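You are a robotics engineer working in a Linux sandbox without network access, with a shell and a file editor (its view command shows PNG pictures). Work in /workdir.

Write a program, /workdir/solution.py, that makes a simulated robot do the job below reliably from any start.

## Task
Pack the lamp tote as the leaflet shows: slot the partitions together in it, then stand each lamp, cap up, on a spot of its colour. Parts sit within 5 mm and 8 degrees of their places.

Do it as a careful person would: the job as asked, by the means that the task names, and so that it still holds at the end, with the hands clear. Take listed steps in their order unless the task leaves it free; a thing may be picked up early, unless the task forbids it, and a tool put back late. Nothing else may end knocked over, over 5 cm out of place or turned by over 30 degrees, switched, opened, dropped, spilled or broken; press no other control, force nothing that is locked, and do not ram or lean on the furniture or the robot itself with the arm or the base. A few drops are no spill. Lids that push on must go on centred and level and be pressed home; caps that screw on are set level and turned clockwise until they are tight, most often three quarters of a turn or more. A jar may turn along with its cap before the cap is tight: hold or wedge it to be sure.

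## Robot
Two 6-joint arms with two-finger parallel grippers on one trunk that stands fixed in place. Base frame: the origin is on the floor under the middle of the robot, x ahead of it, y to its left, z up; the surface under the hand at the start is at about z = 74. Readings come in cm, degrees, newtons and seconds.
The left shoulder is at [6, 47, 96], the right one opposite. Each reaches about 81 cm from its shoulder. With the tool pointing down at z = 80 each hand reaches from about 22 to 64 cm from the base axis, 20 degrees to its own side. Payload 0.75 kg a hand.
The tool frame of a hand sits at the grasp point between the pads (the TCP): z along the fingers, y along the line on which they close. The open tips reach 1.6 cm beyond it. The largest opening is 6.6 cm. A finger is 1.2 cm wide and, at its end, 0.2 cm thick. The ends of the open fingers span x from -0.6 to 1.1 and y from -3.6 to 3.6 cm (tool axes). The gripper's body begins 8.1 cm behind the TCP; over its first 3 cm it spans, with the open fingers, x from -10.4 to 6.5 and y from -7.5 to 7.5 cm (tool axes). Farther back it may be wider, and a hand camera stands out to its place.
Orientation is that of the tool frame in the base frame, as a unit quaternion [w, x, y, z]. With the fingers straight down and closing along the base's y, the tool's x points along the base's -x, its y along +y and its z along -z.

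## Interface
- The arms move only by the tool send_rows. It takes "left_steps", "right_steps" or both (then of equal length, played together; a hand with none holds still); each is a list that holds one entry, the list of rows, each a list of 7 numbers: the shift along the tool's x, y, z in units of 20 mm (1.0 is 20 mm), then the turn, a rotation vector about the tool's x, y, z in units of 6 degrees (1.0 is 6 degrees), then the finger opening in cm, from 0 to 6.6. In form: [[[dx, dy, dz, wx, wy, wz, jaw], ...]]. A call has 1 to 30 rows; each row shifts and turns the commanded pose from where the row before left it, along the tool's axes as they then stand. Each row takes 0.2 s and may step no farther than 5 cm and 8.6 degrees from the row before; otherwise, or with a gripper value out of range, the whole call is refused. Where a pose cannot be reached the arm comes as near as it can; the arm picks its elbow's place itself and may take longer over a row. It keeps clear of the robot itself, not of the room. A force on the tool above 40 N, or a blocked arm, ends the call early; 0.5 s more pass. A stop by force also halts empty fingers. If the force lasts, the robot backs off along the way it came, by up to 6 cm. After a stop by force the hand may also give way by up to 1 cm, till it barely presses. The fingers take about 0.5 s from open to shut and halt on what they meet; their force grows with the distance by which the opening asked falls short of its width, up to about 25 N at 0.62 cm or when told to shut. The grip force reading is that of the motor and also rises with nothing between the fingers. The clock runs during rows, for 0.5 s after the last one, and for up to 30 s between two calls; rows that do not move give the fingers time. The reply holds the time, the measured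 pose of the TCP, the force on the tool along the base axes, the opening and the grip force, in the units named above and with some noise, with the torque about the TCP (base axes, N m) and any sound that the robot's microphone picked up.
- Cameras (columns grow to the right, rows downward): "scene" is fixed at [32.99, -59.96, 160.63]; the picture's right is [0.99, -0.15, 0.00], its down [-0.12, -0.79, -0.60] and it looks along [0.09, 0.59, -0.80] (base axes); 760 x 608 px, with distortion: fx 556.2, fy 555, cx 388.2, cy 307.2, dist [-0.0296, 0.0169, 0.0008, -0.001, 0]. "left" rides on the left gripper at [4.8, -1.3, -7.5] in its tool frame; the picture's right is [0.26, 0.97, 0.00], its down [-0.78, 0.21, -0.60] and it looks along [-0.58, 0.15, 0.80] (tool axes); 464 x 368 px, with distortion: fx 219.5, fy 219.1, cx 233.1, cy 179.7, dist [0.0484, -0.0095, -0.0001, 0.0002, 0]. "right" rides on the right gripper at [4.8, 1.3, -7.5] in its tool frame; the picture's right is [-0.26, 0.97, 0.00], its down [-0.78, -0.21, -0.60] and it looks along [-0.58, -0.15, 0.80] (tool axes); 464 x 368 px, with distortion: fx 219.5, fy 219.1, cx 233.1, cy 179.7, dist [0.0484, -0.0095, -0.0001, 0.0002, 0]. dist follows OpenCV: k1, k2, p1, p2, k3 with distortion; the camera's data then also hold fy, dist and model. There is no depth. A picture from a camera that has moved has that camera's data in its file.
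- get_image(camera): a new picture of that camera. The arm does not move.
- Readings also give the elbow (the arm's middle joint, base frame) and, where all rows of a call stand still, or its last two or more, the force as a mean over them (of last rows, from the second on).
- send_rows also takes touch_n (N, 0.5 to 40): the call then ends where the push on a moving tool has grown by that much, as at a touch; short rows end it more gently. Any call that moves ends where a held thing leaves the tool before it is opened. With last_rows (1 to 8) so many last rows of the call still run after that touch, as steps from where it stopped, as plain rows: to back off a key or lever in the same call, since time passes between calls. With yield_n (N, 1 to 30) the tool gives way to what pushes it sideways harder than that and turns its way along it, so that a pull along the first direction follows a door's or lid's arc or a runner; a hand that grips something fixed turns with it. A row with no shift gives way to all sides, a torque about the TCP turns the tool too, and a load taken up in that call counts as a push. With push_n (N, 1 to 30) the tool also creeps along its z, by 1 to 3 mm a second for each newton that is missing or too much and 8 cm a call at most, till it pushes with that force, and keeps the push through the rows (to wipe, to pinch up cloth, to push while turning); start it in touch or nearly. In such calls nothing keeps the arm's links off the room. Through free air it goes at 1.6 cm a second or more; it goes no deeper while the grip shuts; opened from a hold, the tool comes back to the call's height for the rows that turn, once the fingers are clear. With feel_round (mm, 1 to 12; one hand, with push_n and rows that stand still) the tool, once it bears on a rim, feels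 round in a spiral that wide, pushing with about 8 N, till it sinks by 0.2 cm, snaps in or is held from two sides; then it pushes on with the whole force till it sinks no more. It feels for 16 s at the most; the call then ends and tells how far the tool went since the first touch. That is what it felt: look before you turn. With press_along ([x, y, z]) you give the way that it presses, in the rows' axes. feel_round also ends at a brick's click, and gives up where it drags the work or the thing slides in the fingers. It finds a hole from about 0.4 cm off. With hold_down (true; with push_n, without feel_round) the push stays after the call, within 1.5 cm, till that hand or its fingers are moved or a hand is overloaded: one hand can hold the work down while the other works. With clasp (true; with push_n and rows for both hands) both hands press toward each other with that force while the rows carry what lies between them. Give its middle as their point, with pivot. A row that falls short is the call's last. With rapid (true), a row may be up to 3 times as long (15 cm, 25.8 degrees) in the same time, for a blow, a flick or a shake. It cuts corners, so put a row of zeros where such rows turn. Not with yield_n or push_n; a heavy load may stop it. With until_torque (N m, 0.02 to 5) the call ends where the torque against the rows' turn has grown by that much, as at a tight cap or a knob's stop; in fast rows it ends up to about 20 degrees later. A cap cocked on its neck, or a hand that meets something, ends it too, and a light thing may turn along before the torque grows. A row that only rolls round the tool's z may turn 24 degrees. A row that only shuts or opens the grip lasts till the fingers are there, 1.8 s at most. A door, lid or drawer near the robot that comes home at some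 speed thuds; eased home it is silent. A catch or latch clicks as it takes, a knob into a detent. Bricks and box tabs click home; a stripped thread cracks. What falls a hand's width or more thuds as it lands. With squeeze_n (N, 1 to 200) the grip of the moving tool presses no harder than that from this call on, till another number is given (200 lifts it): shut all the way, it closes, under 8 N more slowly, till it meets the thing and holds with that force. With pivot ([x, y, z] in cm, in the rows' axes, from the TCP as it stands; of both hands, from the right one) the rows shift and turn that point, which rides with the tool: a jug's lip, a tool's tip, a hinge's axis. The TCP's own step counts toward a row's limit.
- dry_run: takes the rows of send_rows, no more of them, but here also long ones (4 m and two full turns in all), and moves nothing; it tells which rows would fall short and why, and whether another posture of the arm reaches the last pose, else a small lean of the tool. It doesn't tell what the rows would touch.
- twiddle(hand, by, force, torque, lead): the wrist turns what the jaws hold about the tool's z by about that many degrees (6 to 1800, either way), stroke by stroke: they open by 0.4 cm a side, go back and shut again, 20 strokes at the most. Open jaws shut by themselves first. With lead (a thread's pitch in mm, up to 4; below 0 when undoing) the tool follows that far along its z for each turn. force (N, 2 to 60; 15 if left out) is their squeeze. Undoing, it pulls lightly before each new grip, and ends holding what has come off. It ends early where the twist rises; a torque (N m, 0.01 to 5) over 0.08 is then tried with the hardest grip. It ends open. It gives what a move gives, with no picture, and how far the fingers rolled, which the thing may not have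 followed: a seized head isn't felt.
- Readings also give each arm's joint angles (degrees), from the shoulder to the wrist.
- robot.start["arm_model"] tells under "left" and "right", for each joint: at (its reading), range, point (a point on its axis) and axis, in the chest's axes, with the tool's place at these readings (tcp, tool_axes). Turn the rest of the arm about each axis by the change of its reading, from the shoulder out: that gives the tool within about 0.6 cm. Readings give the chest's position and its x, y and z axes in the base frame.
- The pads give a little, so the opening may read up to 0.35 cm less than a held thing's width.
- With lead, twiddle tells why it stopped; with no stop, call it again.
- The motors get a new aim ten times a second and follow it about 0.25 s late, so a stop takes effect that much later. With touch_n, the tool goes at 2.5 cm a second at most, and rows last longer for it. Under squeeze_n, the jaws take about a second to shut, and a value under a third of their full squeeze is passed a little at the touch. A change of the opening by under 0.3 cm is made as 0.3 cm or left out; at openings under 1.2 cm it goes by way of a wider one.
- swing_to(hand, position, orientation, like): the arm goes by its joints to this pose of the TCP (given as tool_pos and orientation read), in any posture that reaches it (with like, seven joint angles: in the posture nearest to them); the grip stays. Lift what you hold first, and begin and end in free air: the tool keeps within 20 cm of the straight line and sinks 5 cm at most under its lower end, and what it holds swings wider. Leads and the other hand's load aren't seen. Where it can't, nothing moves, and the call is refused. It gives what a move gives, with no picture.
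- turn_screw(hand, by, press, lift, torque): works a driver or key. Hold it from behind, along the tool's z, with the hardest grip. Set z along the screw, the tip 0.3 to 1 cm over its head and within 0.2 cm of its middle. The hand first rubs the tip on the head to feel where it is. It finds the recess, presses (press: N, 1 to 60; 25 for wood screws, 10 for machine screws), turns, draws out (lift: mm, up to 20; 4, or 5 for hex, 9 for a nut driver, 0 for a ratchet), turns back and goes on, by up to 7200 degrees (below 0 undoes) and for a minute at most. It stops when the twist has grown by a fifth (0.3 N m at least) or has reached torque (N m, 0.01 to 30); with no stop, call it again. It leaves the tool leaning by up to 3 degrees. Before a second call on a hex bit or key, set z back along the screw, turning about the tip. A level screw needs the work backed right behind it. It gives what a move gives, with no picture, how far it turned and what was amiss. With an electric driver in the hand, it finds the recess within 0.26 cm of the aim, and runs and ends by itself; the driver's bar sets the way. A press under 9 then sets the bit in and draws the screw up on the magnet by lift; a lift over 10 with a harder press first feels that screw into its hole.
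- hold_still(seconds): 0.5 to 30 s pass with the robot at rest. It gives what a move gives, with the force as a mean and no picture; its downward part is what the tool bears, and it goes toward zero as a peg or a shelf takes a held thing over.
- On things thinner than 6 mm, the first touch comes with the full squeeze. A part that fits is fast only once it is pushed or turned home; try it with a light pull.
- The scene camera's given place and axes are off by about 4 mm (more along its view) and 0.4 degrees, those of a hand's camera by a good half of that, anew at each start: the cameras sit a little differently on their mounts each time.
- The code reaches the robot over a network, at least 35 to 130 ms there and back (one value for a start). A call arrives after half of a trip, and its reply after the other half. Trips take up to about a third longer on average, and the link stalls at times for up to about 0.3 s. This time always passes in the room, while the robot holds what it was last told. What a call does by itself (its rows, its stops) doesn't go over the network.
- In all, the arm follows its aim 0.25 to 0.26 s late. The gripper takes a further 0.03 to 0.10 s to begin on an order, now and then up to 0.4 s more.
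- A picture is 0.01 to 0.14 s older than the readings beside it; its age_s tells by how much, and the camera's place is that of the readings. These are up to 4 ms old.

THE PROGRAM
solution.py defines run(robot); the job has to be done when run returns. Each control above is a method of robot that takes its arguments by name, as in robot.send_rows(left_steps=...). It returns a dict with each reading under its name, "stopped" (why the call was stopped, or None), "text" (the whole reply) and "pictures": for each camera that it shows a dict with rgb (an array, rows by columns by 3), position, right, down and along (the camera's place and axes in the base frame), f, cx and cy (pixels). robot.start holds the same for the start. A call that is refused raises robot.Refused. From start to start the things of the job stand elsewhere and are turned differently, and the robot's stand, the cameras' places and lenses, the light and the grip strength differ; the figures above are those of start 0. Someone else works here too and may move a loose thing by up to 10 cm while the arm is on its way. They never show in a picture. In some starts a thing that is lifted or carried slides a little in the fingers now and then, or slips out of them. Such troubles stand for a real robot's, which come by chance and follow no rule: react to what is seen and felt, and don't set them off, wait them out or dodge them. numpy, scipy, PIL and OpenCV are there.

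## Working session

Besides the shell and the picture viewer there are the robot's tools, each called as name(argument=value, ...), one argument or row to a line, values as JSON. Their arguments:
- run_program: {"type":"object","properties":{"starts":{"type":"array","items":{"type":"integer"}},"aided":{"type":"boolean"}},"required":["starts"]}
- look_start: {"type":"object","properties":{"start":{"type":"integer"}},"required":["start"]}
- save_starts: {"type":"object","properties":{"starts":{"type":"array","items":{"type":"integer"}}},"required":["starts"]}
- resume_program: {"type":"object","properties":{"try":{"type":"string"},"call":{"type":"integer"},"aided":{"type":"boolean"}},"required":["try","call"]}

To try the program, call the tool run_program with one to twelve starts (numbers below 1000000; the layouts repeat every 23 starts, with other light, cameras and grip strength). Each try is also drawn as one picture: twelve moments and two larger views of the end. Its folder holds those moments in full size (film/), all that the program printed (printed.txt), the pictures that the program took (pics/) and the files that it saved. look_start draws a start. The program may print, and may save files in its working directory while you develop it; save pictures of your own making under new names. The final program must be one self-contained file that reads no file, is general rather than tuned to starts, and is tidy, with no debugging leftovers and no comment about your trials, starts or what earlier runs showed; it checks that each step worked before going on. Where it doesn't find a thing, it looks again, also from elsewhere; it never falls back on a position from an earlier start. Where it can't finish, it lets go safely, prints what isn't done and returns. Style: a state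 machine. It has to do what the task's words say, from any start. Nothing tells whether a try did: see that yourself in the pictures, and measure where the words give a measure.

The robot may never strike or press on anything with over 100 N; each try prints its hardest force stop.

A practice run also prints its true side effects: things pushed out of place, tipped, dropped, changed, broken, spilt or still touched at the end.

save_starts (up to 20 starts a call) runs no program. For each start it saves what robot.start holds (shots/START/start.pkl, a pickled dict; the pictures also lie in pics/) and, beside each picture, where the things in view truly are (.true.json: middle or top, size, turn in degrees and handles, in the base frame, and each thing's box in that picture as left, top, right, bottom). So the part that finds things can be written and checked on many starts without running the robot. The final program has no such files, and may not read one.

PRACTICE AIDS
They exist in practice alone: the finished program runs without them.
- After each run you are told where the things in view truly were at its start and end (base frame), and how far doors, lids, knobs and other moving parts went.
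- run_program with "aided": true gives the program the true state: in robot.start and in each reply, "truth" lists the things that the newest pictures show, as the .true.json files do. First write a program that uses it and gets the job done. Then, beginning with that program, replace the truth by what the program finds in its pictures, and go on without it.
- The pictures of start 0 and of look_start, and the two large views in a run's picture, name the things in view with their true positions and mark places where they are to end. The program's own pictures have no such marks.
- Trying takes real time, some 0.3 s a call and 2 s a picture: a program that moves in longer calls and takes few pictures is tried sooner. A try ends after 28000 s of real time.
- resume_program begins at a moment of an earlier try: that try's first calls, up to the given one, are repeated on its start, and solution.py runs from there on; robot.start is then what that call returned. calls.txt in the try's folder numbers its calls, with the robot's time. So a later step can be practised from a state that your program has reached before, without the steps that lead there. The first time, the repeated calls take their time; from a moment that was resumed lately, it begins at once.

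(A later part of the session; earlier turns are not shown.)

```bash
cd /workdir && cat src/c_view.py src/e_rig.py src/f_space.py
```

```text
# ---------------------------------------------------------------- pictures

COLOURS = ['red', 'yellow', 'green', 'blue', 'white']
MAT_RGB = np.array([93.0, 116.0, 99.0])
# Weights on red, green and blue for the contrasts that outlines are looked for in.
BRIGHT = np.array([1.0, 1.0, 1.0]) / 3
NOT_MAT = np.array([1.0, -2.0, 1.0])
BROWN = np.array([1.0, -0.3, -0.7])
PAINT = np.array([[0.6, -0.5, -0.1], [0.4, 0.2, -0.6], [-0.7, 0.9, -0.2], [-0.4, -0.3, 0.7],
                  [0.9, -1.0, 0.7]])
# A finger as two convex pieces: tool x, distance from the pad, tool z.
FINGER = [np.array([[0.55, 0, 1.6], [-0.55, 0, 1.6], [0.55, 0.22, 1.6], [-0.55, 0.22, 1.6],
                    [1.5, 0.4, -3.9], [2.0, 2.4, -5.7], [-2.9, 0.5, -5.8], [-2.9, 2.4, -5.8]]),
          np.array([[x, y, z] for y in (0.4, 2.4) for x, z in
                    ((1.4, -3.7), (2.5, -4.4), (2.95, -5.1), (2.9, -5.8), (2.0, -6.9), (-2.0, -6.9))])]


def ramp(x, a, b):
    return np.clip((x - a) / (b - a), 0, 1)


class View:
    """A picture, balanced on the green mat, with its lens and the camera's pose T."""

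    def __init__(self, picture, gain=None):
        self.K = np.array([[picture['f'], 0, picture['cx']],
                           [0, picture.get('fy', picture['f']), picture['cy']], [0, 0, 1.0]])
        self.dist = np.array(picture.get('dist', np.zeros(5)), float)
        u, _, v = np.linalg.svd(np.array([picture['right'], picture['down'], picture['along']]).T)
        self.T = pose(u @ v, picture['position'])
        rgb = cv2.GaussianBlur(np.asarray(picture['rgb'], np.float32)[..., :3], (0, 0), 0.7)
        self.size = np.array(rgb.shape[1::-1])
        log = np.log(rgb + 4)
        green = log[..., 1] - (log[..., 0] + log[..., 2]) / 2
        mat = (green > 0.11) & (green < 0.33) & (abs(log[..., 0] - log[..., 2]) < 0.3) & (rgb[..., 1] > 55)
        if mat.mean() > 0.04:
            gain = MAT_RGB / np.median(rgb[mat], axis=0)
        self.gain = np.ones(3) if gain is None else gain
        self.rgb = rgb * self.gain.astype(np.float32)
        self.blocked = np.zeros(rgb.shape[:2], np.uint8)
        self.doubt = spread(0.5, 0.5)
        self._kinds = None

    def project(self, P):
        """Pixels of world points; points behind or far beside the lens fall outside the picture."""
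        c = (np.asarray(P, float) - self.T[:3, 3]) @ self.T[:3, :3]
        z = np.maximum(c[..., 2], 1e-3)
        x, y = c[..., 0] / z, c[..., 1] / z
        r = np.minimum(x * x + y * y, 2.5)
        k1, k2, p1, p2, k3 = self.dist[:5]
        g = 1 + r * (k1 + r * (k2 + r * k3))
        uv = np.stack([self.K[0, 0] * (x * g + p2 * r) + self.K[0, 2],
                       self.K[1, 1] * (y * g + p1 * r) + self.K[1, 2]], -1)
        near = r < 2.5
        uv[..., 0] += near * self.K[0, 0] * 2 * x * (p1 * y + p2 * x)
        uv[..., 1] += near * self.K[1, 1] * 2 * y * (p1 * y + p2 * x)
        return np.clip(uv, -2e4, 2e4)

    def on_level(self, uv, z):
        """Where the rays of these pixels meet the level z."""
        n = cv2.undistortPoints(np.asarray(uv, float).reshape(-1, 1, 2), self.K, self.dist)[:, 0]
        d = np.c_[n, np.ones(len(n))] @ self.T[:3, :3].T
        return self.T[:3, 3] + d * ((z - self.T[2, 3]) / np.minimum(d[:, 2], -1e-3))[:, None]

    def lookup(self, image, uv):
        """The image's values at these pixels and whether each is in the picture and unblocked."""
        ij = np.rint(uv).astype(int)
        inside = (ij >= 2).all(-1) & (ij < self.size - 2).all(-1)
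        i, j = np.clip(ij[..., 0], 0, self.size[0] - 1), np.clip(ij[..., 1], 0, self.size[1] - 1)
        return image[j, i], inside & (self.blocked[j, i] == 0)

    def sees(self, P):
        return self.lookup(self.blocked, self.project(P))[1]

    def block(self, corners, margin=3):
        """Mask out the picture of a convex body."""
        pairs = np.array(list(itertools.combinations(range(len(corners)), 2)))
        t = np.linspace(0, 1, 6)[:, None, None]
        P = (corners[pairs[:, 0]] * t + corners[pairs[:, 1]] * (1 - t)).reshape(-1, 3)
        P = P[(P - self.T[:3, 3]) @ self.T[:3, 2] > 0.5]
        if len(P) > 2:
            hull = cv2.convexHull(np.rint(self.project(P)).astype(np.int32))
            cv2.fillConvexPoly(self.blocked, hull, 1)
            cv2.polylines(self.blocked, [hull], True, 1, 2 * margin)

    def block_balls(self, balls):
        local = (balls[:, :3] - self.T[:3, 3]) @ self.T[:3, :3]
        for c, uv, r in zip(local, self.project(balls[:, :3]), balls[:, 3]):
            if c[2] > 0.5 * np.linalg.norm(c) and c[2] > r:
                size = self.K[0, 0] * r * np.linalg.norm(c) / c[2] ** 2
                cv2.circle(self.blocked, tuple(np.rint(uv).astype(int).tolist()), int(size) + 2, 1, -1)

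    def block_fingers(self, tool, jaw, margin=4):
        for side in (-1, 1):
            for piece in FINGER:
                self.block(apply(tool, (piece + [0, jaw / 2, 0]) * [1, side, 1]), margin)

    def kind(self, name):
        """How surely each pixel shows a paint colour, the mat, card or plain grey (0 to 1)."""
        if self._kinds is None:
            rgb = cv2.GaussianBlur(self.rgb, (0, 0), 0.7)
            log = np.log(rgb + 4)
            u, v = log[..., 0] - log[..., 1], log[..., 2] - log[..., 1]
            top, green = rgb.max(-1), -(u + v) / 2
            lit = ramp(top, 22, 36)
            plain = ramp(green, 0.14, 0.08) * ramp(abs(u - v), 0.42, 0.3)
            self._kinds = {
                'red': ramp(u, 0.5, 0.75) * ramp(u + v, 0.1, 0.35) * lit,
                'yellow': ramp(-v - 2 * u, 0.2, 0.5) * ramp(u, -0.15, -0.03) * ramp(v, -0.6, -0.8) * lit,
                'green': ramp(u, -0.4, -0.6) * ramp(v, -0.2, -0.4) * lit,
                'blue': ramp(v - u, 0.45, 0.7) * ramp(v, 0.12, 0.28) * lit,
                'white': plain * ramp(top, 70, 105),
                'plain': plain,
                'mat': ramp(green, 0.08, 0.14) * ramp(green, 0.5, 0.36) * ramp(u, -0.03, -0.1)
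                * ramp(v, 0.12, 0.02) * lit,
                'card': ramp(u - v, 0.3, 0.48) * ramp(u, 0.04, 0.13) * ramp(u + v, 0.25, 0.05)
                * ramp(-v - 2 * u, 0.65, 0.4) * lit}
        return self._kinds[name]


def propose(views, marks, places, count, apart, level=TABLE_Z):
    """The places (x, y, yaw) at which a body's marks best show their kinds, with their scores."""
    c, s = np.cos(places[:, 2:]), np.sin(places[:, 2:])
    total, seen = np.zeros(len(places)), np.zeros(len(places))
    for kind, M in marks:
        P = np.stack([places[:, :1] + c * M[:, 0] - s * M[:, 1], places[:, 1:2] + s * M[:, 0] + c * M[:, 1],
                      np.broadcast_to(level + M[:, 2], (len(places), len(M)))], -1).astype(np.float32)
        for view in views:
            value, ok = view.lookup(view.kind(kind), view.project(P))
            total += (value * ok).sum(1)
            seen += ok.sum(1)
    score = total / (seen + 0.3 * sum(len(M) for _, M in marks))
    found = []
    while len(found) < count and score.max() > 0:
        k = score.argmax()
        found.append((flat_pose(*places[k], level), score[k]))
        score[(np.linalg.norm(places[:, :2] - places[k, :2], axis=1) < apart)
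              & (abs(wrap(places[:, 2] - places[k, 2])) < 0.5)] = 0
    return found


# ---------------------------------------------------------------- fitting outlines

class Outline:
    """Sample points of a body's edges, in its own frame.

    Each has a tangent, a direction toward the side on which its contrast is higher, that
    contrast, and how far off (in pixels) such an edge is expected to be read.
    """

    def __init__(self):
        self.rows = []

    def points(self, P, tangent, inward, contrast, noise=0.5):
        P = np.atleast_2d(P)
        parts = [np.broadcast_to(x, P.shape) for x in (P, tangent, inward, contrast)]
        self.rows.append(np.hstack(parts + [np.full((len(P), 1), noise)]))

    def line(self, a, b, inward, contrast, noise=0.5, step=0.5):
        a, b = np.array(a, float), np.array(b, float)
        n = max(1, int(np.linalg.norm(b - a) / step))
        self.points(a + (b - a) * ((np.arange(n) + 0.5) / n)[:, None], unit(b - a), inward, contrast, noise)

    def table(self):
        return np.vstack(self.rows) if self.rows else np.zeros((0, 13))


def box(T, low, high):
    return T, np.array(low, float), np.array(high, float)


def hidden(eye, P, boxes):
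    """Which points one of the boxes hides from the eye."""
    out = np.zeros(len(P), bool)
    for T, low, high in boxes:
        Ti = inv(T)
        e = apply(Ti, eye)
        d = apply(Ti, P) - e
        d[abs(d) < 1e-9] = 1e-9
        a, b = (low + 0.02 - e) / d, (high - 0.02 - e) / d
        enter, leave = np.minimum(a, b).max(1), np.maximum(a, b).min(1)
        out |= (enter < leave) & (leave > 0) & (enter < 1)
    return out


class Probe:
    """A body's outline laid over a view, with the edge strength along each sample's normal."""

    STEP = 0.5

    def __init__(self, view, shape, T, boxes, reach):
        eye = view.T[:3, 3]
        S = shape.outline(apply(inv(T), eye)).table()
        P = apply(T, S[:, :3])
        keep = view.sees(P) & ~hidden(eye, P, list(boxes) + (shape.boxes(T) if shape.hides_itself else []))
        S, P = S[keep], P[keep]
        uv = view.project(P)
        along = unit(view.project(P + 0.02 * S[:, 3:6] @ T[:3, :3].T) - uv)
        normal = along[:, ::-1] * [1, -1]
        inward = view.project(P + 0.02 * S[:, 6:9] @ T[:3, :3].T) - uv
        normal *= np.where((normal * inward).sum(1) < 0, -1, 1)[:, None]
        gradient = np.stack([((view.project(P + 0.01 * e) - uv) * normal).sum(1) / 0.01 for e in np.eye(3)], 1)
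        self.J = np.hstack([np.cross(P - T[:3, 3], gradient), gradient])
        self.noise, self.uv, self.normal, self.samples, self.n = S[:, 12], uv, normal, S, len(S)
        self.s = np.arange(-reach - 1, reach + 1.01, self.STEP)
        self.strength = np.zeros((self.n, len(self.s)))
        if self.n:
            offsets = np.r_[self.s[0] - self.STEP, self.s, self.s[-1] + self.STEP]
            Q = (uv[:, None] + normal[:, None] * offsets[:, None])
            profile = sum(cv2.remap(view.rgb, (Q + t * along[:, None]).astype(np.float32), None,
                                    cv2.INTER_LINEAR, borderMode=cv2.BORDER_REPLICATE)
                          for t in (-1.2, 0, 1.2)) / 3
            value = (profile * S[:, None, 9:12]).sum(-1)
            level = profile[:, 1:-1].mean(-1) + 25
            self.strength = (value[:, 2:] - value[:, :-2]) / level * view.lookup(view.blocked, Q[:, 1:-1])[1]

    def scores(self, twists, blur):
        """Mean edge evidence with the body moved by each twist."""
        evidence = ramp(self.strength, 0.015, 0.06).astype(np.float32)
        evidence = cv2.GaussianBlur(evidence, (0, 1), blur / self.STEP, sigmaY=0.01)
        k = np.rint((twists @ self.J.T - self.s[0]) / self.STEP).astype(int)
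        ok = (k >= 0) & (k < len(self.s))
        return (evidence[np.arange(self.n), np.clip(k, 0, len(self.s) - 1)] * ok).mean(1)

    def matches(self, width):
        """Offset of the likeliest edge on each normal, and how clear it is (0 to 1)."""
        D = self.strength
        peak = (D[:, 1:-1] >= D[:, :-2]) & (D[:, 1:-1] > D[:, 2:]) & (D[:, 1:-1] > 0.018)
        merit = peak * np.minimum(D[:, 1:-1], 0.1) * np.exp(-0.5 * (self.s[1:-1] / width) ** 2)
        k, i = merit.argmax(1) + 1, np.arange(self.n)
        a, b, c = D[i, k - 1], D[i, k], D[i, k + 1]
        fine = np.clip(0.5 * (a - c) / np.minimum(a - 2 * b + c, -1e-9), -0.5, 0.5)
        return self.s[k] + fine * self.STEP, (merit.max(1) > 0) * ramp(b, 0.01, 0.05)


class Fit:
    """The pose T of a body that best lays its outline on the edges in some views.

    cov is the doubt of the first guess as a twist.  With private set, each camera may also be off
    by its view's doubt.  share is the part of the outline in sight that found its edge.
    """

    CORRELATED = 8.0

    def __init__(self, views, shape, guess, cov, boxes=(), private=False, search=True):
        self.views, self.shape, self.boxes, self.guess = views, shape, boxes, guess
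        self.cov = cov + 1e-10 * np.eye(6)
        self.private = private
        self.x = np.zeros(6 + 6 * len(views))
        self.prior = np.zeros((len(self.x), len(self.x)))
        self.prior[:6, :6] = np.linalg.inv(self.cov)
        for k, view in enumerate(views):
            doubt = seen_from(view.T, view.doubt, guess[:3, 3]) * private
            self.prior[6 + 6 * k:12 + 6 * k, 6 + 6 * k:12 + 6 * k] = np.linalg.inv(doubt + 1e-12 * np.eye(6))
        if search:
            self.search()
        for width in (2.5, 1.8, 1.3, 1.1):
            self.refine(width)
        self.T = twisted(guess, self.x[:6])

    def good(self, share=0.5, hits=25):
        return self.share >= share and self.hits >= hits

    def seen_pose(self, k):
        return twisted(self.guess, self.x[:6] + self.x[6 + 6 * k:12 + 6 * k])

    def probes(self, reach):
        return [Probe(v, self.shape, self.seen_pose(k), self.boxes, reach) for k, v in enumerate(self.views)]

    def search(self):
        """Narrow a cloud of twists drawn from the doubt down to the best supported one."""
        probes = [p for p in self.probes(14) if p.n]
        if not probes:
            return
        total = sum(p.n for p in probes)
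        pixels = max(np.sqrt(np.median(((p.J @ self.cov) * p.J).sum(1))) for p in probes)
        rng = np.random.default_rng(0)
        root = np.linalg.cholesky(self.cov)
        cloud = np.vstack([np.zeros(6), rng.normal(size=(900, 6)) * 1.3])
        for scale in (0.45, 0.25, 0.14, 0.08):
            blur = float(np.clip(pixels * scale, 0.6, 3.0))
            score = sum(p.scores(cloud @ root.T, blur) * p.n for p in probes) / total
            best = cloud[np.argsort(0.003 * (cloud ** 2).sum(1) - score)[:25]]
            cloud = np.vstack([best, np.repeat(best, 16, 0) + rng.normal(size=(400, 6)) * scale])
        self.x[:6] = root @ best[0]

    def refine(self, width):
        probes = self.probes(2.5 * width)
        J, found, clear, noise = np.zeros((0, len(self.x))), [], [], []
        for k, probe in enumerate(probes):
            rows = np.zeros((probe.n, len(self.x)))
            rows[:, :6] = rows[:, 6 + 6 * k:12 + 6 * k] = probe.J
            offset, weight = probe.matches(width)
            J, found = np.vstack([J, rows]), np.r_[found, offset]
            clear, noise = np.r_[clear, weight], np.r_[noise, probe.noise]
        step = np.zeros(len(self.x))
        for _ in range(5):
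            miss = found - J @ step
            weight = clear / (1 + (miss / (0.5 * width)) ** 2) ** 2 / noise ** 2 / self.CORRELATED
            data = J.T @ (J * weight[:, None])
            step = np.linalg.solve(data + self.prior, J.T @ (weight * found) - self.prior @ self.x)
        self.x = self.x + step
        hits = (clear > 0.2) & (abs(found - J @ step) < np.maximum(1.0, 0.08 * np.linalg.norm(J[:, 3:6], axis=1)))
        self.hits, self.seen = int(hits.sum()), len(hits)
        self.share = self.hits / max(self.seen, 1)
        self.info = data[:6, :6]
        self.pull = J[:, :6].T @ (weight * (found - J @ step))
        self.doubt = np.linalg.inv(data + self.prior)[:6, :6]


# ---------------------------------------------------------------- calibration

SIDES = ('left', 'right')


class Rig:
    """Kalman estimate of the tote's place and of each arm's errors.

    Those of an arm are six joint offsets, a twist of its camera and a twist of its mount.
    """

    MISFIT = spread(0.15, 0.04)

    def __init__(self, start):
        self.chains = {side: Chain(start, side) for side in SIDES}
        self.seats = {side: inv(chain.fk(chain.read(start, side))) @ View(start['pictures'][side]).T
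                      for side, chain in self.chains.items()}
        self.x = np.zeros(3 + 2 * 18)
        self.forget()

    def forget(self):
        arm = np.r_[np.array([1.0, 0.5, 0.5, 2.5, 2.5, 2.5]) * DEG, [0.2 * DEG] * 3, [0.2] * 3,
                    [0.15 * DEG] * 3, [0.2] * 3]
        self.P = np.diag(np.r_[1, 1, 1, arm, arm] ** 2)
        self.x[3:] = 0

    def errors(self, side):
        return self.x[3:].reshape(2, 3, 6)[SIDES.index(side)]

    def mount(self, side):
        twist, shoulder = self.errors(side)[2], self.chains[side].shoulder
        R = rot(twist[:3])
        return pose(R, shoulder - R @ shoulder + twist[3:])

    def tool(self, side, q):
        return self.mount(side) @ self.chains[side].fk(q + self.errors(side)[0])

    def motors(self, side, T):
        q = self.chains[side].ik(inv(self.mount(side)) @ T)
        return None if q is None else q - self.errors(side)[0]

    def seat(self, side):
        return twisted(self.seats[side], self.errors(side)[1])

    def camera(self, side, q):
        return self.tool(side, q) @ self.seat(side)

    def motors_of(self, side, camera, near):
        """The motor angles, close to near, at which the camera's place reads as given."""
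        chain, T, q = self.chains[side], camera @ inv(self.seats[side]), near
        weight = 1 / np.r_[[0.02 * DEG] * 3, [0.01] * 3]
        for _ in range(2):
            A = np.vstack([chain.jacobian(q) * weight[:, None], np.eye(6) / (0.5 * DEG)])
            b = np.r_[twist_between(chain.fk(q), T) * weight, (near - q) / (0.5 * DEG)]
            q = q + np.linalg.lstsq(A, b, rcond=None)[0]
        return q

    @property
    def tote(self):
        return flat_pose(*self.x[:3])

    def put_tote(self, T, shift=3.0, turn=10.0):
        self.x[:3] = flat_of(T)
        self.P[:3], self.P[:, :3] = 0, 0
        self.loosen_tote(shift, turn)

    def loosen_tote(self, shift, turn):
        self.P[:3, :3] += np.diag(np.array([shift, shift, turn * DEG]) ** 2)

    def slopes(self, function):
        """How the pose that function gives twists with each estimated number."""
        here, H = function(), np.zeros((6, len(self.x)))
        for k in range(len(self.x)):
            self.x[k] += 1e-5
            H[:, k] = twist_between(here, function()) / 1e-5
            self.x[k] -= 1e-5
        return H

    def doubt(self, function):
        H = self.slopes(function)
        return H @ self.P @ H.T + self.MISFIT

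    def tote_in(self, view):
        """Where the tote is expected, in the frame in which the view was placed."""
        return view.T @ inv(self.camera(view.side, view.q)) @ self.tote

    def learn(self, function, fit):
        """Take in a fit of the pose that function predicts."""
        soften = np.linalg.inv(np.eye(6) + fit.info @ self.MISFIT)
        info, pull = soften @ fit.info, soften @ fit.pull
        before, prior = self.x.copy(), np.linalg.inv(self.P)
        for _ in range(3):
            H = self.slopes(function)
            total = prior + H.T @ info @ H
            self.x += np.linalg.solve(total, H.T @ (pull - info @ twist_between(fit.T, function()))
                                      - prior @ (self.x - before))
        P = np.linalg.inv(total)
        self.P = (P + P.T) / 2


# ---------------------------------------------------------------- room to move

FINGER_BALLS = 28


@functools.lru_cache(64)
def hand_balls(jaw):
    """Balls (x, y, z, radius) that cover the gripper, fingers first, in the tool's frame."""
    balls = []
    for z in (1.3, 0.7, 0.0, -0.9, -2.0, -3.3, -4.8):
        r = max(0.25, 0.1 + 0.15 * (1.6 - z))
        for x, side in itertools.product((0.55 + 0.17 * (1.6 - z) - r / 2, -0.55 - 0.33 * (1.6 - z) + r / 2), (-1, 1)):
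            balls.append([x, side * (jaw / 2 + r - 0.04 * (1.6 - z) * (z > 0)), z, r])
    balls += [[x, side * (jaw / 2 + 1.1), -6.4, 1.7] for x in (-1.5, 1.5) for side in (-1, 1)]
    balls += [[x, y, -9.6, 2.0] for x in (-1.1, 1.1) for y in (-6.2, -3.1, 0, 3.1, 6.2)]
    balls += [[5.0, y, -8.6, 1.4] for y in (-1.3, 1.3)]
    balls += [[-9.2, y, -12.4, 3.1] for y in (-1, 1)]
    balls += [[-5.0, 0, -13, 2.5], [0, 0, -13.5, 4.4], [0, 0, -17, 4.4], [0, 0, -21, 4.4]]
    return np.array(balls)


def moved_balls(T, balls):
    return np.c_[apply(T, balls[:, :3]), balls[:, 3]]


def arm_balls(chain, T, q, hand):
    """The hand's balls at the tool pose T, followed by those of the two long links."""
    _, elbow, wrist, _ = chain.frames(q)
    t = np.linspace(0, 1, 7)[:-1, None]
    links = np.vstack([elbow + (wrist - elbow) * t, chain.shoulder + (elbow - chain.shoulder) * t])
    return np.vstack([moved_balls(T, hand), np.c_[links, np.full(len(links), 5.0)]])


class Space:
    """Obstacles: the table up to a level, boxes, upright-in-their-frame posts, and balls."""

    def __init__(self, level, boxes=(), posts=(), balls=()):
        solids = list(boxes) + list(posts)
        self.level, self.balls = level, np.reshape(balls, (-1, 4))
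        self.round = np.arange(len(solids)) >= len(boxes)
        self.axes = np.reshape([T[:3, :3] for T, _, _ in solids], (-1, 3, 3))
        self.middle = np.reshape([apply(T, (low + high) / 2) for T, low, high in solids], (-1, 3))
        self.half = np.reshape([(high - low) / 2 for _, low, high in solids], (-1, 3))

    def gaps(self, balls, limit=5.0):
        """Each ball's distance from the nearest obstacle, up to the limit."""
        P, r = balls[:, :3], balls[:, 3]
        gap = np.minimum(P[:, 2] - self.level - r, limit)
        extent = np.einsum('mij,mj->mi', abs(self.axes), self.half) + limit
        close = (abs(P[:, None] - self.middle) < extent + r[:, None, None]).all(-1)
        i, m = np.nonzero(close)
        local = abs(np.einsum('nj,njk->nk', P[i] - self.middle[m], self.axes[m]))
        post = self.round[m]
        local[post, 0], local[post, 1] = np.hypot(local[post, 0], local[post, 1]), 0
        beyond = local - self.half[m]
        distance = np.linalg.norm(np.maximum(beyond, 0), axis=1) + np.minimum(beyond.max(1), 0)
        np.minimum.at(gap, i, distance - r[i])
        if len(self.balls):
            gap = np.minimum(gap, (cdist(P, self.balls[:, :3]) - self.balls[:, 3]).min(1) - r)
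        return gap
```

```bash
cd /workdir && cat src/g_arm.py src/h_cell.py
```

```text
# ---------------------------------------------------------------- arms

OPEN = 6.6


class Trouble(Exception):
    """A step did not work out as planned."""


class Arm:
    """One arm, steered in joint space.

    Each joint trails its command by its load and by a friction that changes sides with the
    direction of travel.  Both are added to the commands, and what is left is learned from the
    readings.
    """

    ROW_SHIFT, ROW_TURN = 4.6, 8.0 * DEG

    def __init__(self, robot, rig, side):
        self.robot, self.rig, self.side, self.chain = robot, rig, side, rig.chains[side]
        self.take_readings(robot.start)
        self.order = None
        self.lean = np.zeros(6)
        self.trim = np.zeros((2, 6))
        self.jaw = OPEN
        self.load = self.hold = None

    def take_readings(self, reply):
        self.q = self.chain.read(reply, self.side)
        self.width = reply[self.side + '_gripper_width']
        self.stopped = reply.get('stopped') or ('out of reach' if 'out of reach' in reply['text'] else None)

    @property
    def T(self):
        return self.rig.tool(self.side, self.q)

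    def trail(self, q, lean):
        """How far the commands must lie from q, with each joint last moved toward lean (-1 to 1)."""
        T, elbow, wrist, axes = self.chain.frames(q)
        hand = wrist + 10 * T[:3, 2] - T[:3, 0]
        level = np.cross(axes, UP)
        upper = (0.8 * elbow + 0.8 * wrist + hand - 2.6 * self.chain.shoulder) @ level[1] / 100
        fore = (0.8 * wrist + hand - 1.8 * elbow) @ level[2] / 50
        roll, pitch = level[3:5] @ (hand - wrist) / 10
        sag = np.array([0, -1.4 * upper, -0.35 * fore, -0.4 * roll, -0.33 * pitch, 0])
        friction = np.array([0.16, 0.42 + 0.78 * abs(upper), 0.62, 0.22, 0.35, 0.35])
        trim = (self.trim[0] * (1 - lean) + self.trim[1] * (1 + lean)) / 2
        return (sag + friction * lean) * DEG + trim

    def sync(self):
        """Give an outright command, so that later rows count from a known pose."""
        order = self.q + self.trail(self.q, np.zeros(6))
        T = self.chain.fk(order)
        x, y, z, w = Rotation.from_matrix(T[:3, :3]).as_quat().tolist()
        self.take_readings(self.robot.swing_to(hand=self.side, position=T[:3, 3].tolist(),
                                               orientation=[w, x, y, z]))
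        self.order, self.lean = order, np.zeros(6)

    def rows(self, a, b):
        """Rows that take the command from the joint angles a to b."""
        A, B = self.chain.fk(a), self.chain.fk(b)
        step = inv(A) @ B
        turn = rotvec(step[:3, :3])
        if np.linalg.norm(step[:3, 3]) > self.ROW_SHIFT or np.linalg.norm(turn) > self.ROW_TURN:
            return self.rows(a, (a + b) / 2) + self.rows((a + b) / 2, b)
        return [np.r_[step[:3, 3] / 2, turn / (6 * DEG), self.jaw].tolist()]

    def send(self, rows, **options):
        for k in range(0, len(rows), 30):
            self.take_readings(self.robot.send_rows(**{self.side + '_steps': [rows[k:k + 30]]}, **options))
            if self.stopped:
                self.order = None
                return False
        return True

    def follow(self, path, learn=True):
        """Pass through these motor angles, one row each; tell whether nothing stopped the arm."""
        if self.order is None:
            self.sync()
        rows, last, start = [], self.q, self.q
        for q in path:
            lean = np.clip(self.lean + (q - last) / (0.02 * DEG), -1, 1)
            order = q + self.trail(q, lean)
            rows += self.rows(self.order, order)
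            self.order, self.lean, last = order, lean, q
        if not self.send(rows + [[0, 0, 0, 0, 0, 0, self.jaw]]):
            return False
        miss = last - self.q
        if learn and abs(miss).max() < 1.5 * DEG:
            moved = abs(self.q - start) > 0.02 * DEG
            for j in np.flatnonzero((abs(self.lean) == 1) & (moved | (miss * self.lean > 0))):
                self.trim[int(self.lean[j] > 0), j] += 0.6 * miss[j]
        return True

    def miss(self, T):
        """How far the fingers, or any part of the load, lie from where the tool pose T has them."""
        P = grid((-2, 2), (-2, 2), [PAD]) if self.load is None else apply(self.hold, self.load.shape.balls()[:, :3])
        return np.linalg.norm(apply(T, P) - apply(self.T, P), axis=1).max()

    def settle(self, T, within=0.12, tries=6):
        """Close in on the tool pose T in free air; joints that are near enough are left alone."""
        q = self.rig.motors(self.side, T)
        for _ in range(tries):
            if self.miss(T) < within:
                break
            off = np.array([self.miss(self.rig.tool(self.side, self.q + step)) for step in np.diag(q - self.q)])
            if not self.follow([np.where(off > min(within / 2.5, off.max() / 2), q, self.q)]):
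                break

    def holds(self):
        return self.load is not None and self.load.shape.HELD[0] < self.width < self.load.shape.HELD[1]

    def check_load(self):
        if not self.holds():
            raise Trouble('the %s is not in the fingers' % self.load.shape.name)

    def take(self, thing, T, grip):
        """Close on a thing on which the tool pose T has this grip; the pads draw it into their plane."""
        self.grip(0, thing.shape.SQUEEZE)
        if not thing.shape.HELD[0] < self.width < thing.shape.HELD[1]:
            raise Trouble('the fingers missed the %s' % thing.shape.name)
        pads = pose(None, PAD * UP)
        off = twist_between(pads, inv(self.T) @ T @ pads) * [0, 1, 0, 1, 0, 1]
        self.load, self.hold = thing, twisted(pads, off) @ inv(grip @ pads)

    def grip(self, jaw, squeeze=200):
        if self.order is None:
            self.sync()
        self.jaw = jaw
        self.send([[0, 0, 0, 0, 0, 0, jaw]] * 2, squeeze_n=squeeze)


# ---------------------------------------------------------------- moving about

# How far from the shoulder the wrist is sent by choice, and at need.
REACH, FULL_REACH = 59.6, 60.35
# Hands and loads travel above this level, over the caps of all lamps wherever they may stand.
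TRAVEL_Z = TABLE_Z + 9.0
STAND = box(np.eye(4), (-40, -62, 0), (18.8, 62, 83.4))
# The far side of the table is kept out of until the leaflet, the one tall thing, has been found.
UNSEEN = box(np.eye(4), (60, -60, 0), (110, 60, 102))


class Thing:
    """A body with its pose T: in the room, or in the frame of the base that it stands in."""

    def __init__(self, shape, T, base=None, cov=None):
        self.shape, self.T, self.base, self.cov = shape, T, base, cov
        self.doubted = False


class Mover:
    """Plans and makes the arms' moves among the things that are known."""

    def __init__(self, robot):
        self.robot = robot
        self.rig = Rig(robot.start)
        self.arms = [Arm(robot, self.rig, side) for side in SIDES]
        self.tote = Thing(TOTE, None)
        self.things = []
        self.rng = np.random.default_rng(1)

    def other(self, arm):
        return self.arms[arm is self.arms[0]]

    def where(self, thing):
        for arm in self.arms:
            if arm.load is thing:
                return arm.T @ arm.hold
        if thing is self.tote:
            return self.rig.tote
        return thing.T if thing.base is None else self.where(thing.base) @ thing.T

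    def resting(self):
        return [thing for thing in self.things if all(thing is not arm.load for arm in self.arms)]

    def hand(self, arm):
        """The balls of the gripper and of its load, in the tool's frame."""
        balls = hand_balls(max(arm.width, arm.jaw))
        return balls if arm.load is None else np.vstack([balls, moved_balls(arm.hold, arm.load.shape.balls())])

    def balls(self, arm, q, hand):
        return arm_balls(arm.chain, self.rig.tool(arm.side, q), q, hand)

    def space(self, level=TABLE_Z, without=(), arm=None):
        """The room with the things at rest and, where given, an arm as it stands."""
        boxes, posts = [STAND], []
        if not any(thing.shape is LEAFLET for thing in self.things):
            boxes.append(UNSEEN)
        for thing in self.resting():
            if thing not in without:
                (posts if thing.shape.round else boxes).extend(thing.shape.boxes(self.where(thing)))
        balls = () if arm is None else self.balls(arm, arm.q, self.hand(arm)) + [0, 0, 0, 1.0]
        return Space(level, boxes, posts, balls)

    def gap(self, arm, space, path, hand):
        return min(space.gaps(np.vstack([self.balls(arm, q, hand) for q in path[k:k + 8]])).min()
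                   for k in range(0, len(path), 8))

    def solve(self, arm, T, slack=1.0):
        """Motor angles for the tool pose, or None near a limit of the arm; slack (0 to 1) says how near."""
        q, margin = self.rig.motors(arm.side, T), (1 + 3 * slack) * DEG
        if q is None or q[4] < 10 * DEG + margin or self.stretch(arm, T) > FULL_REACH + slack * (REACH - FULL_REACH):
            return None
        return q if ((q > arm.chain.low + margin) & (q < arm.chain.high - margin)).all() else None

    def wrist(self, arm, T):
        """The way from the shoulder to the wrist."""
        return T[:3, 3] - arm.chain.hand * T[:3, 2] - arm.chain.shoulder - self.rig.errors(arm.side)[2, 3:]

    def stretch(self, arm, T):
        return np.linalg.norm(self.wrist(arm, T))

    def drawn_in(self, arm, T, reach):
        """T, shifted level toward the shoulder as far as it takes to be in reach."""
        w = self.wrist(arm, T)
        far = np.hypot(w[0], w[1]) - np.sqrt(max(reach ** 2 - w[2] ** 2, 1.0))
        return shifted(T, -max(far, 0) * unit(w * [1, 1, 0]))

    def ascent(self, arm, T, hand, straight):
        """Tool poses from T up to the travel level: plumb at first, then leaning in where the arm runs out."""
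        rise = max(TRAVEL_Z + 0.6 - (apply(T, hand[:, :3])[:, 2] - hand[:, 3]).min(), straight)
        reach = max(REACH - 0.05, self.stretch(arm, shifted(T, straight * UP)))
        return [shifted(T, h * UP) if h <= straight else self.drawn_in(arm, shifted(T, h * UP), reach)
                for h in np.linspace(0, rise, int(np.ceil(rise)) + 1)]

    def column(self, arm, T, hand, straight, slack=0.0):
        """The motor angles of such an ascent, or None if it is beyond the arm."""
        path = [self.solve(arm, above, slack) for above in self.ascent(arm, T, hand, straight)]
        if any(q is None for q in path) or abs(np.diff(path, axis=0)).max(initial=0) > 10 * DEG:
            return None
        return path

    def line(self, arm, a, b, step):
        """Motor angles from a (left out) to b, so close that no part of the hand steps farther."""
        A, B = arm.chain.fk(a), arm.chain.fk(b)
        span = max(np.linalg.norm(B[:3, 3] - A[:3, 3]), abs(b - a) @ [30, 25, 20, 10, 12, 12])
        n = max(1, int(np.ceil(span / step)))
        return [a + (b - a) * (k + 1) / n for k in range(n)]

    def detours(self, arm, q):
        """Postures above q, and nearer to the shoulder, that a route may pass through."""
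        T, out = self.rig.tool(arm.side, q), [q]
        for rise, reach in ((2.5, 59), (7, 56), (12, 48), (14, 38)):
            via = self.solve(arm, self.drawn_in(arm, shifted(T, rise * UP), reach))
            if via is not None and abs(via - q).max() < 100 * DEG:
                out.append(via)
        return out

    def route(self, arm, goal, start=None):
        """Corners of a free way to the motor angles goal above the travel level, or None."""
        start = arm.q if start is None else start
        hand, space = self.hand(arm), self.space(TRAVEL_Z, arm=self.other(arm))
        need = [min(1.5, self.gap(arm, space, [q], hand) - 0.15) for q in (start, goal)]
        if need[1] < -0.6:
            return None

        def free(a, b):
            path = self.line(arm, a, b, 2.5)
            least = min(need[0] if a is start else 1.5, need[1] if b is goal else 1.5)
            return self.gap(arm, space, path, hand) >= least

        ups = [a for a in self.detours(arm, start) if a is start or free(start, a)]
        downs = [b for b in self.detours(arm, goal) if b is goal or free(b, goal)]
        pairs = sorted(itertools.product(range(len(ups)), range(len(downs))), key=sum)
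        for i, j in pairs:
            if free(ups[i], downs[j]):
                return [ups[i]] * (i > 0) + [downs[j]] * (j > 0) + [goal]
        for _ in range(60):
            a, b = ups[self.rng.integers(len(ups))], downs[self.rng.integers(len(downs))]
            via = (a + b) / 2 + self.rng.normal(size=6) * [20, 15, 15, 15, 15, 30] * DEG - [0, 0.3, 0, 0, 0, 0]
            if self.solve(arm, self.rig.tool(arm.side, via)) is not None and via[4] > 14 * DEG \
                    and free(a, via) and free(via, b):
                return [a] * (a is not start) + [via] + [b] * (b is not goal) + [goal]
        return None

    def travel(self, arm, column):
        """Go to the last of these motor angles, with the other arm out of the way of all of them."""
        other = self.other(arm)
        crowded = self.gap(arm, Space(0, balls=self.balls(other, other.q, self.hand(other))), column, self.hand(arm)) < 2.5
        corners = None if crowded else self.route(arm, column[-1])
        if corners is None:
            self.park(other)
        self.run(arm, corners or self.route(arm, column[-1]))

    def run(self, arm, corners):
        if corners is None:
            raise Trouble('there is no free way for the %s arm' % arm.side)
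        path, last = [], arm.q
        for q in corners:
            path += self.line(arm, last, q, 4.0 if arm.load is None else 3.0)
            last = q
        ease = [(arm.q * 2 + path[0]) / 3] + path[:-1]
        if not arm.follow(ease + [(ease[-1] + path[-1] * 2) / 3, path[-1]]):
            raise Trouble('the %s arm was stopped: %s' % (arm.side, arm.stopped))

    def park(self, arm):
        side = np.sign(arm.chain.shoulder[1])
        goal = self.solve(arm, pose(tool_axes(0, 0), [34, 50 * side, 102]))
        corners = self.route(arm, goal)
        if corners is not None and abs(goal - arm.q).max() > 3 * DEG:
            self.run(arm, corners)

    def vantages(self, arm, target, distances, cost, keep_out=(), aim=13 * DEG):
        """Free postures with the target in clear sight, cheapest first.

        cost rates the direction of sight and the distance; keep_out lists further balls to avoid.
        """
        seat = self.rig.seat(arm.side)
        ray = seat[:3, :3] @ [0, -np.sin(aim), np.cos(aim)]
        away = target - arm.chain.shoulder
        options = []
        for turn, tilt, roll, distance in itertools.product(
                (-50, -25, 0, 25, 50), (-20, 0, 20, 40, 55), (-90, -45, 0, 45, 90), distances):
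            R = tool_axes(np.arctan2(away[1], away[0]) + turn * DEG, tilt * DEG) @ turn_z(roll * DEG)
            sight = R @ ray
            T = pose(R, target - distance * sight - R @ seat[:3, 3])
            q = self.solve(arm, T) if T[2, 3] > TRAVEL_Z + 2 else None
            if q is not None:
                options.append((cost(sight, distance) + 0.15 * np.linalg.norm(q - arm.q), q))
        hand, space = self.hand(arm), self.space(TRAVEL_Z - 1.0, arm=self.other(arm))
        space.balls = np.vstack([space.balls, np.reshape(keep_out, (-1, 4))])
        for _, q in sorted(options, key=lambda option: option[0]):
            eye = self.rig.camera(arm.side, q)[:3, 3]
            beam = np.c_[eye + (target - eye) * np.linspace(0, 0.7, 10)[:, None], np.linspace(0, 1.5, 10)]
            if self.gap(arm, space, [q], hand) > 1.5 and Space(0, balls=space.balls).gaps(beam).min() > 0:
                yield q
```

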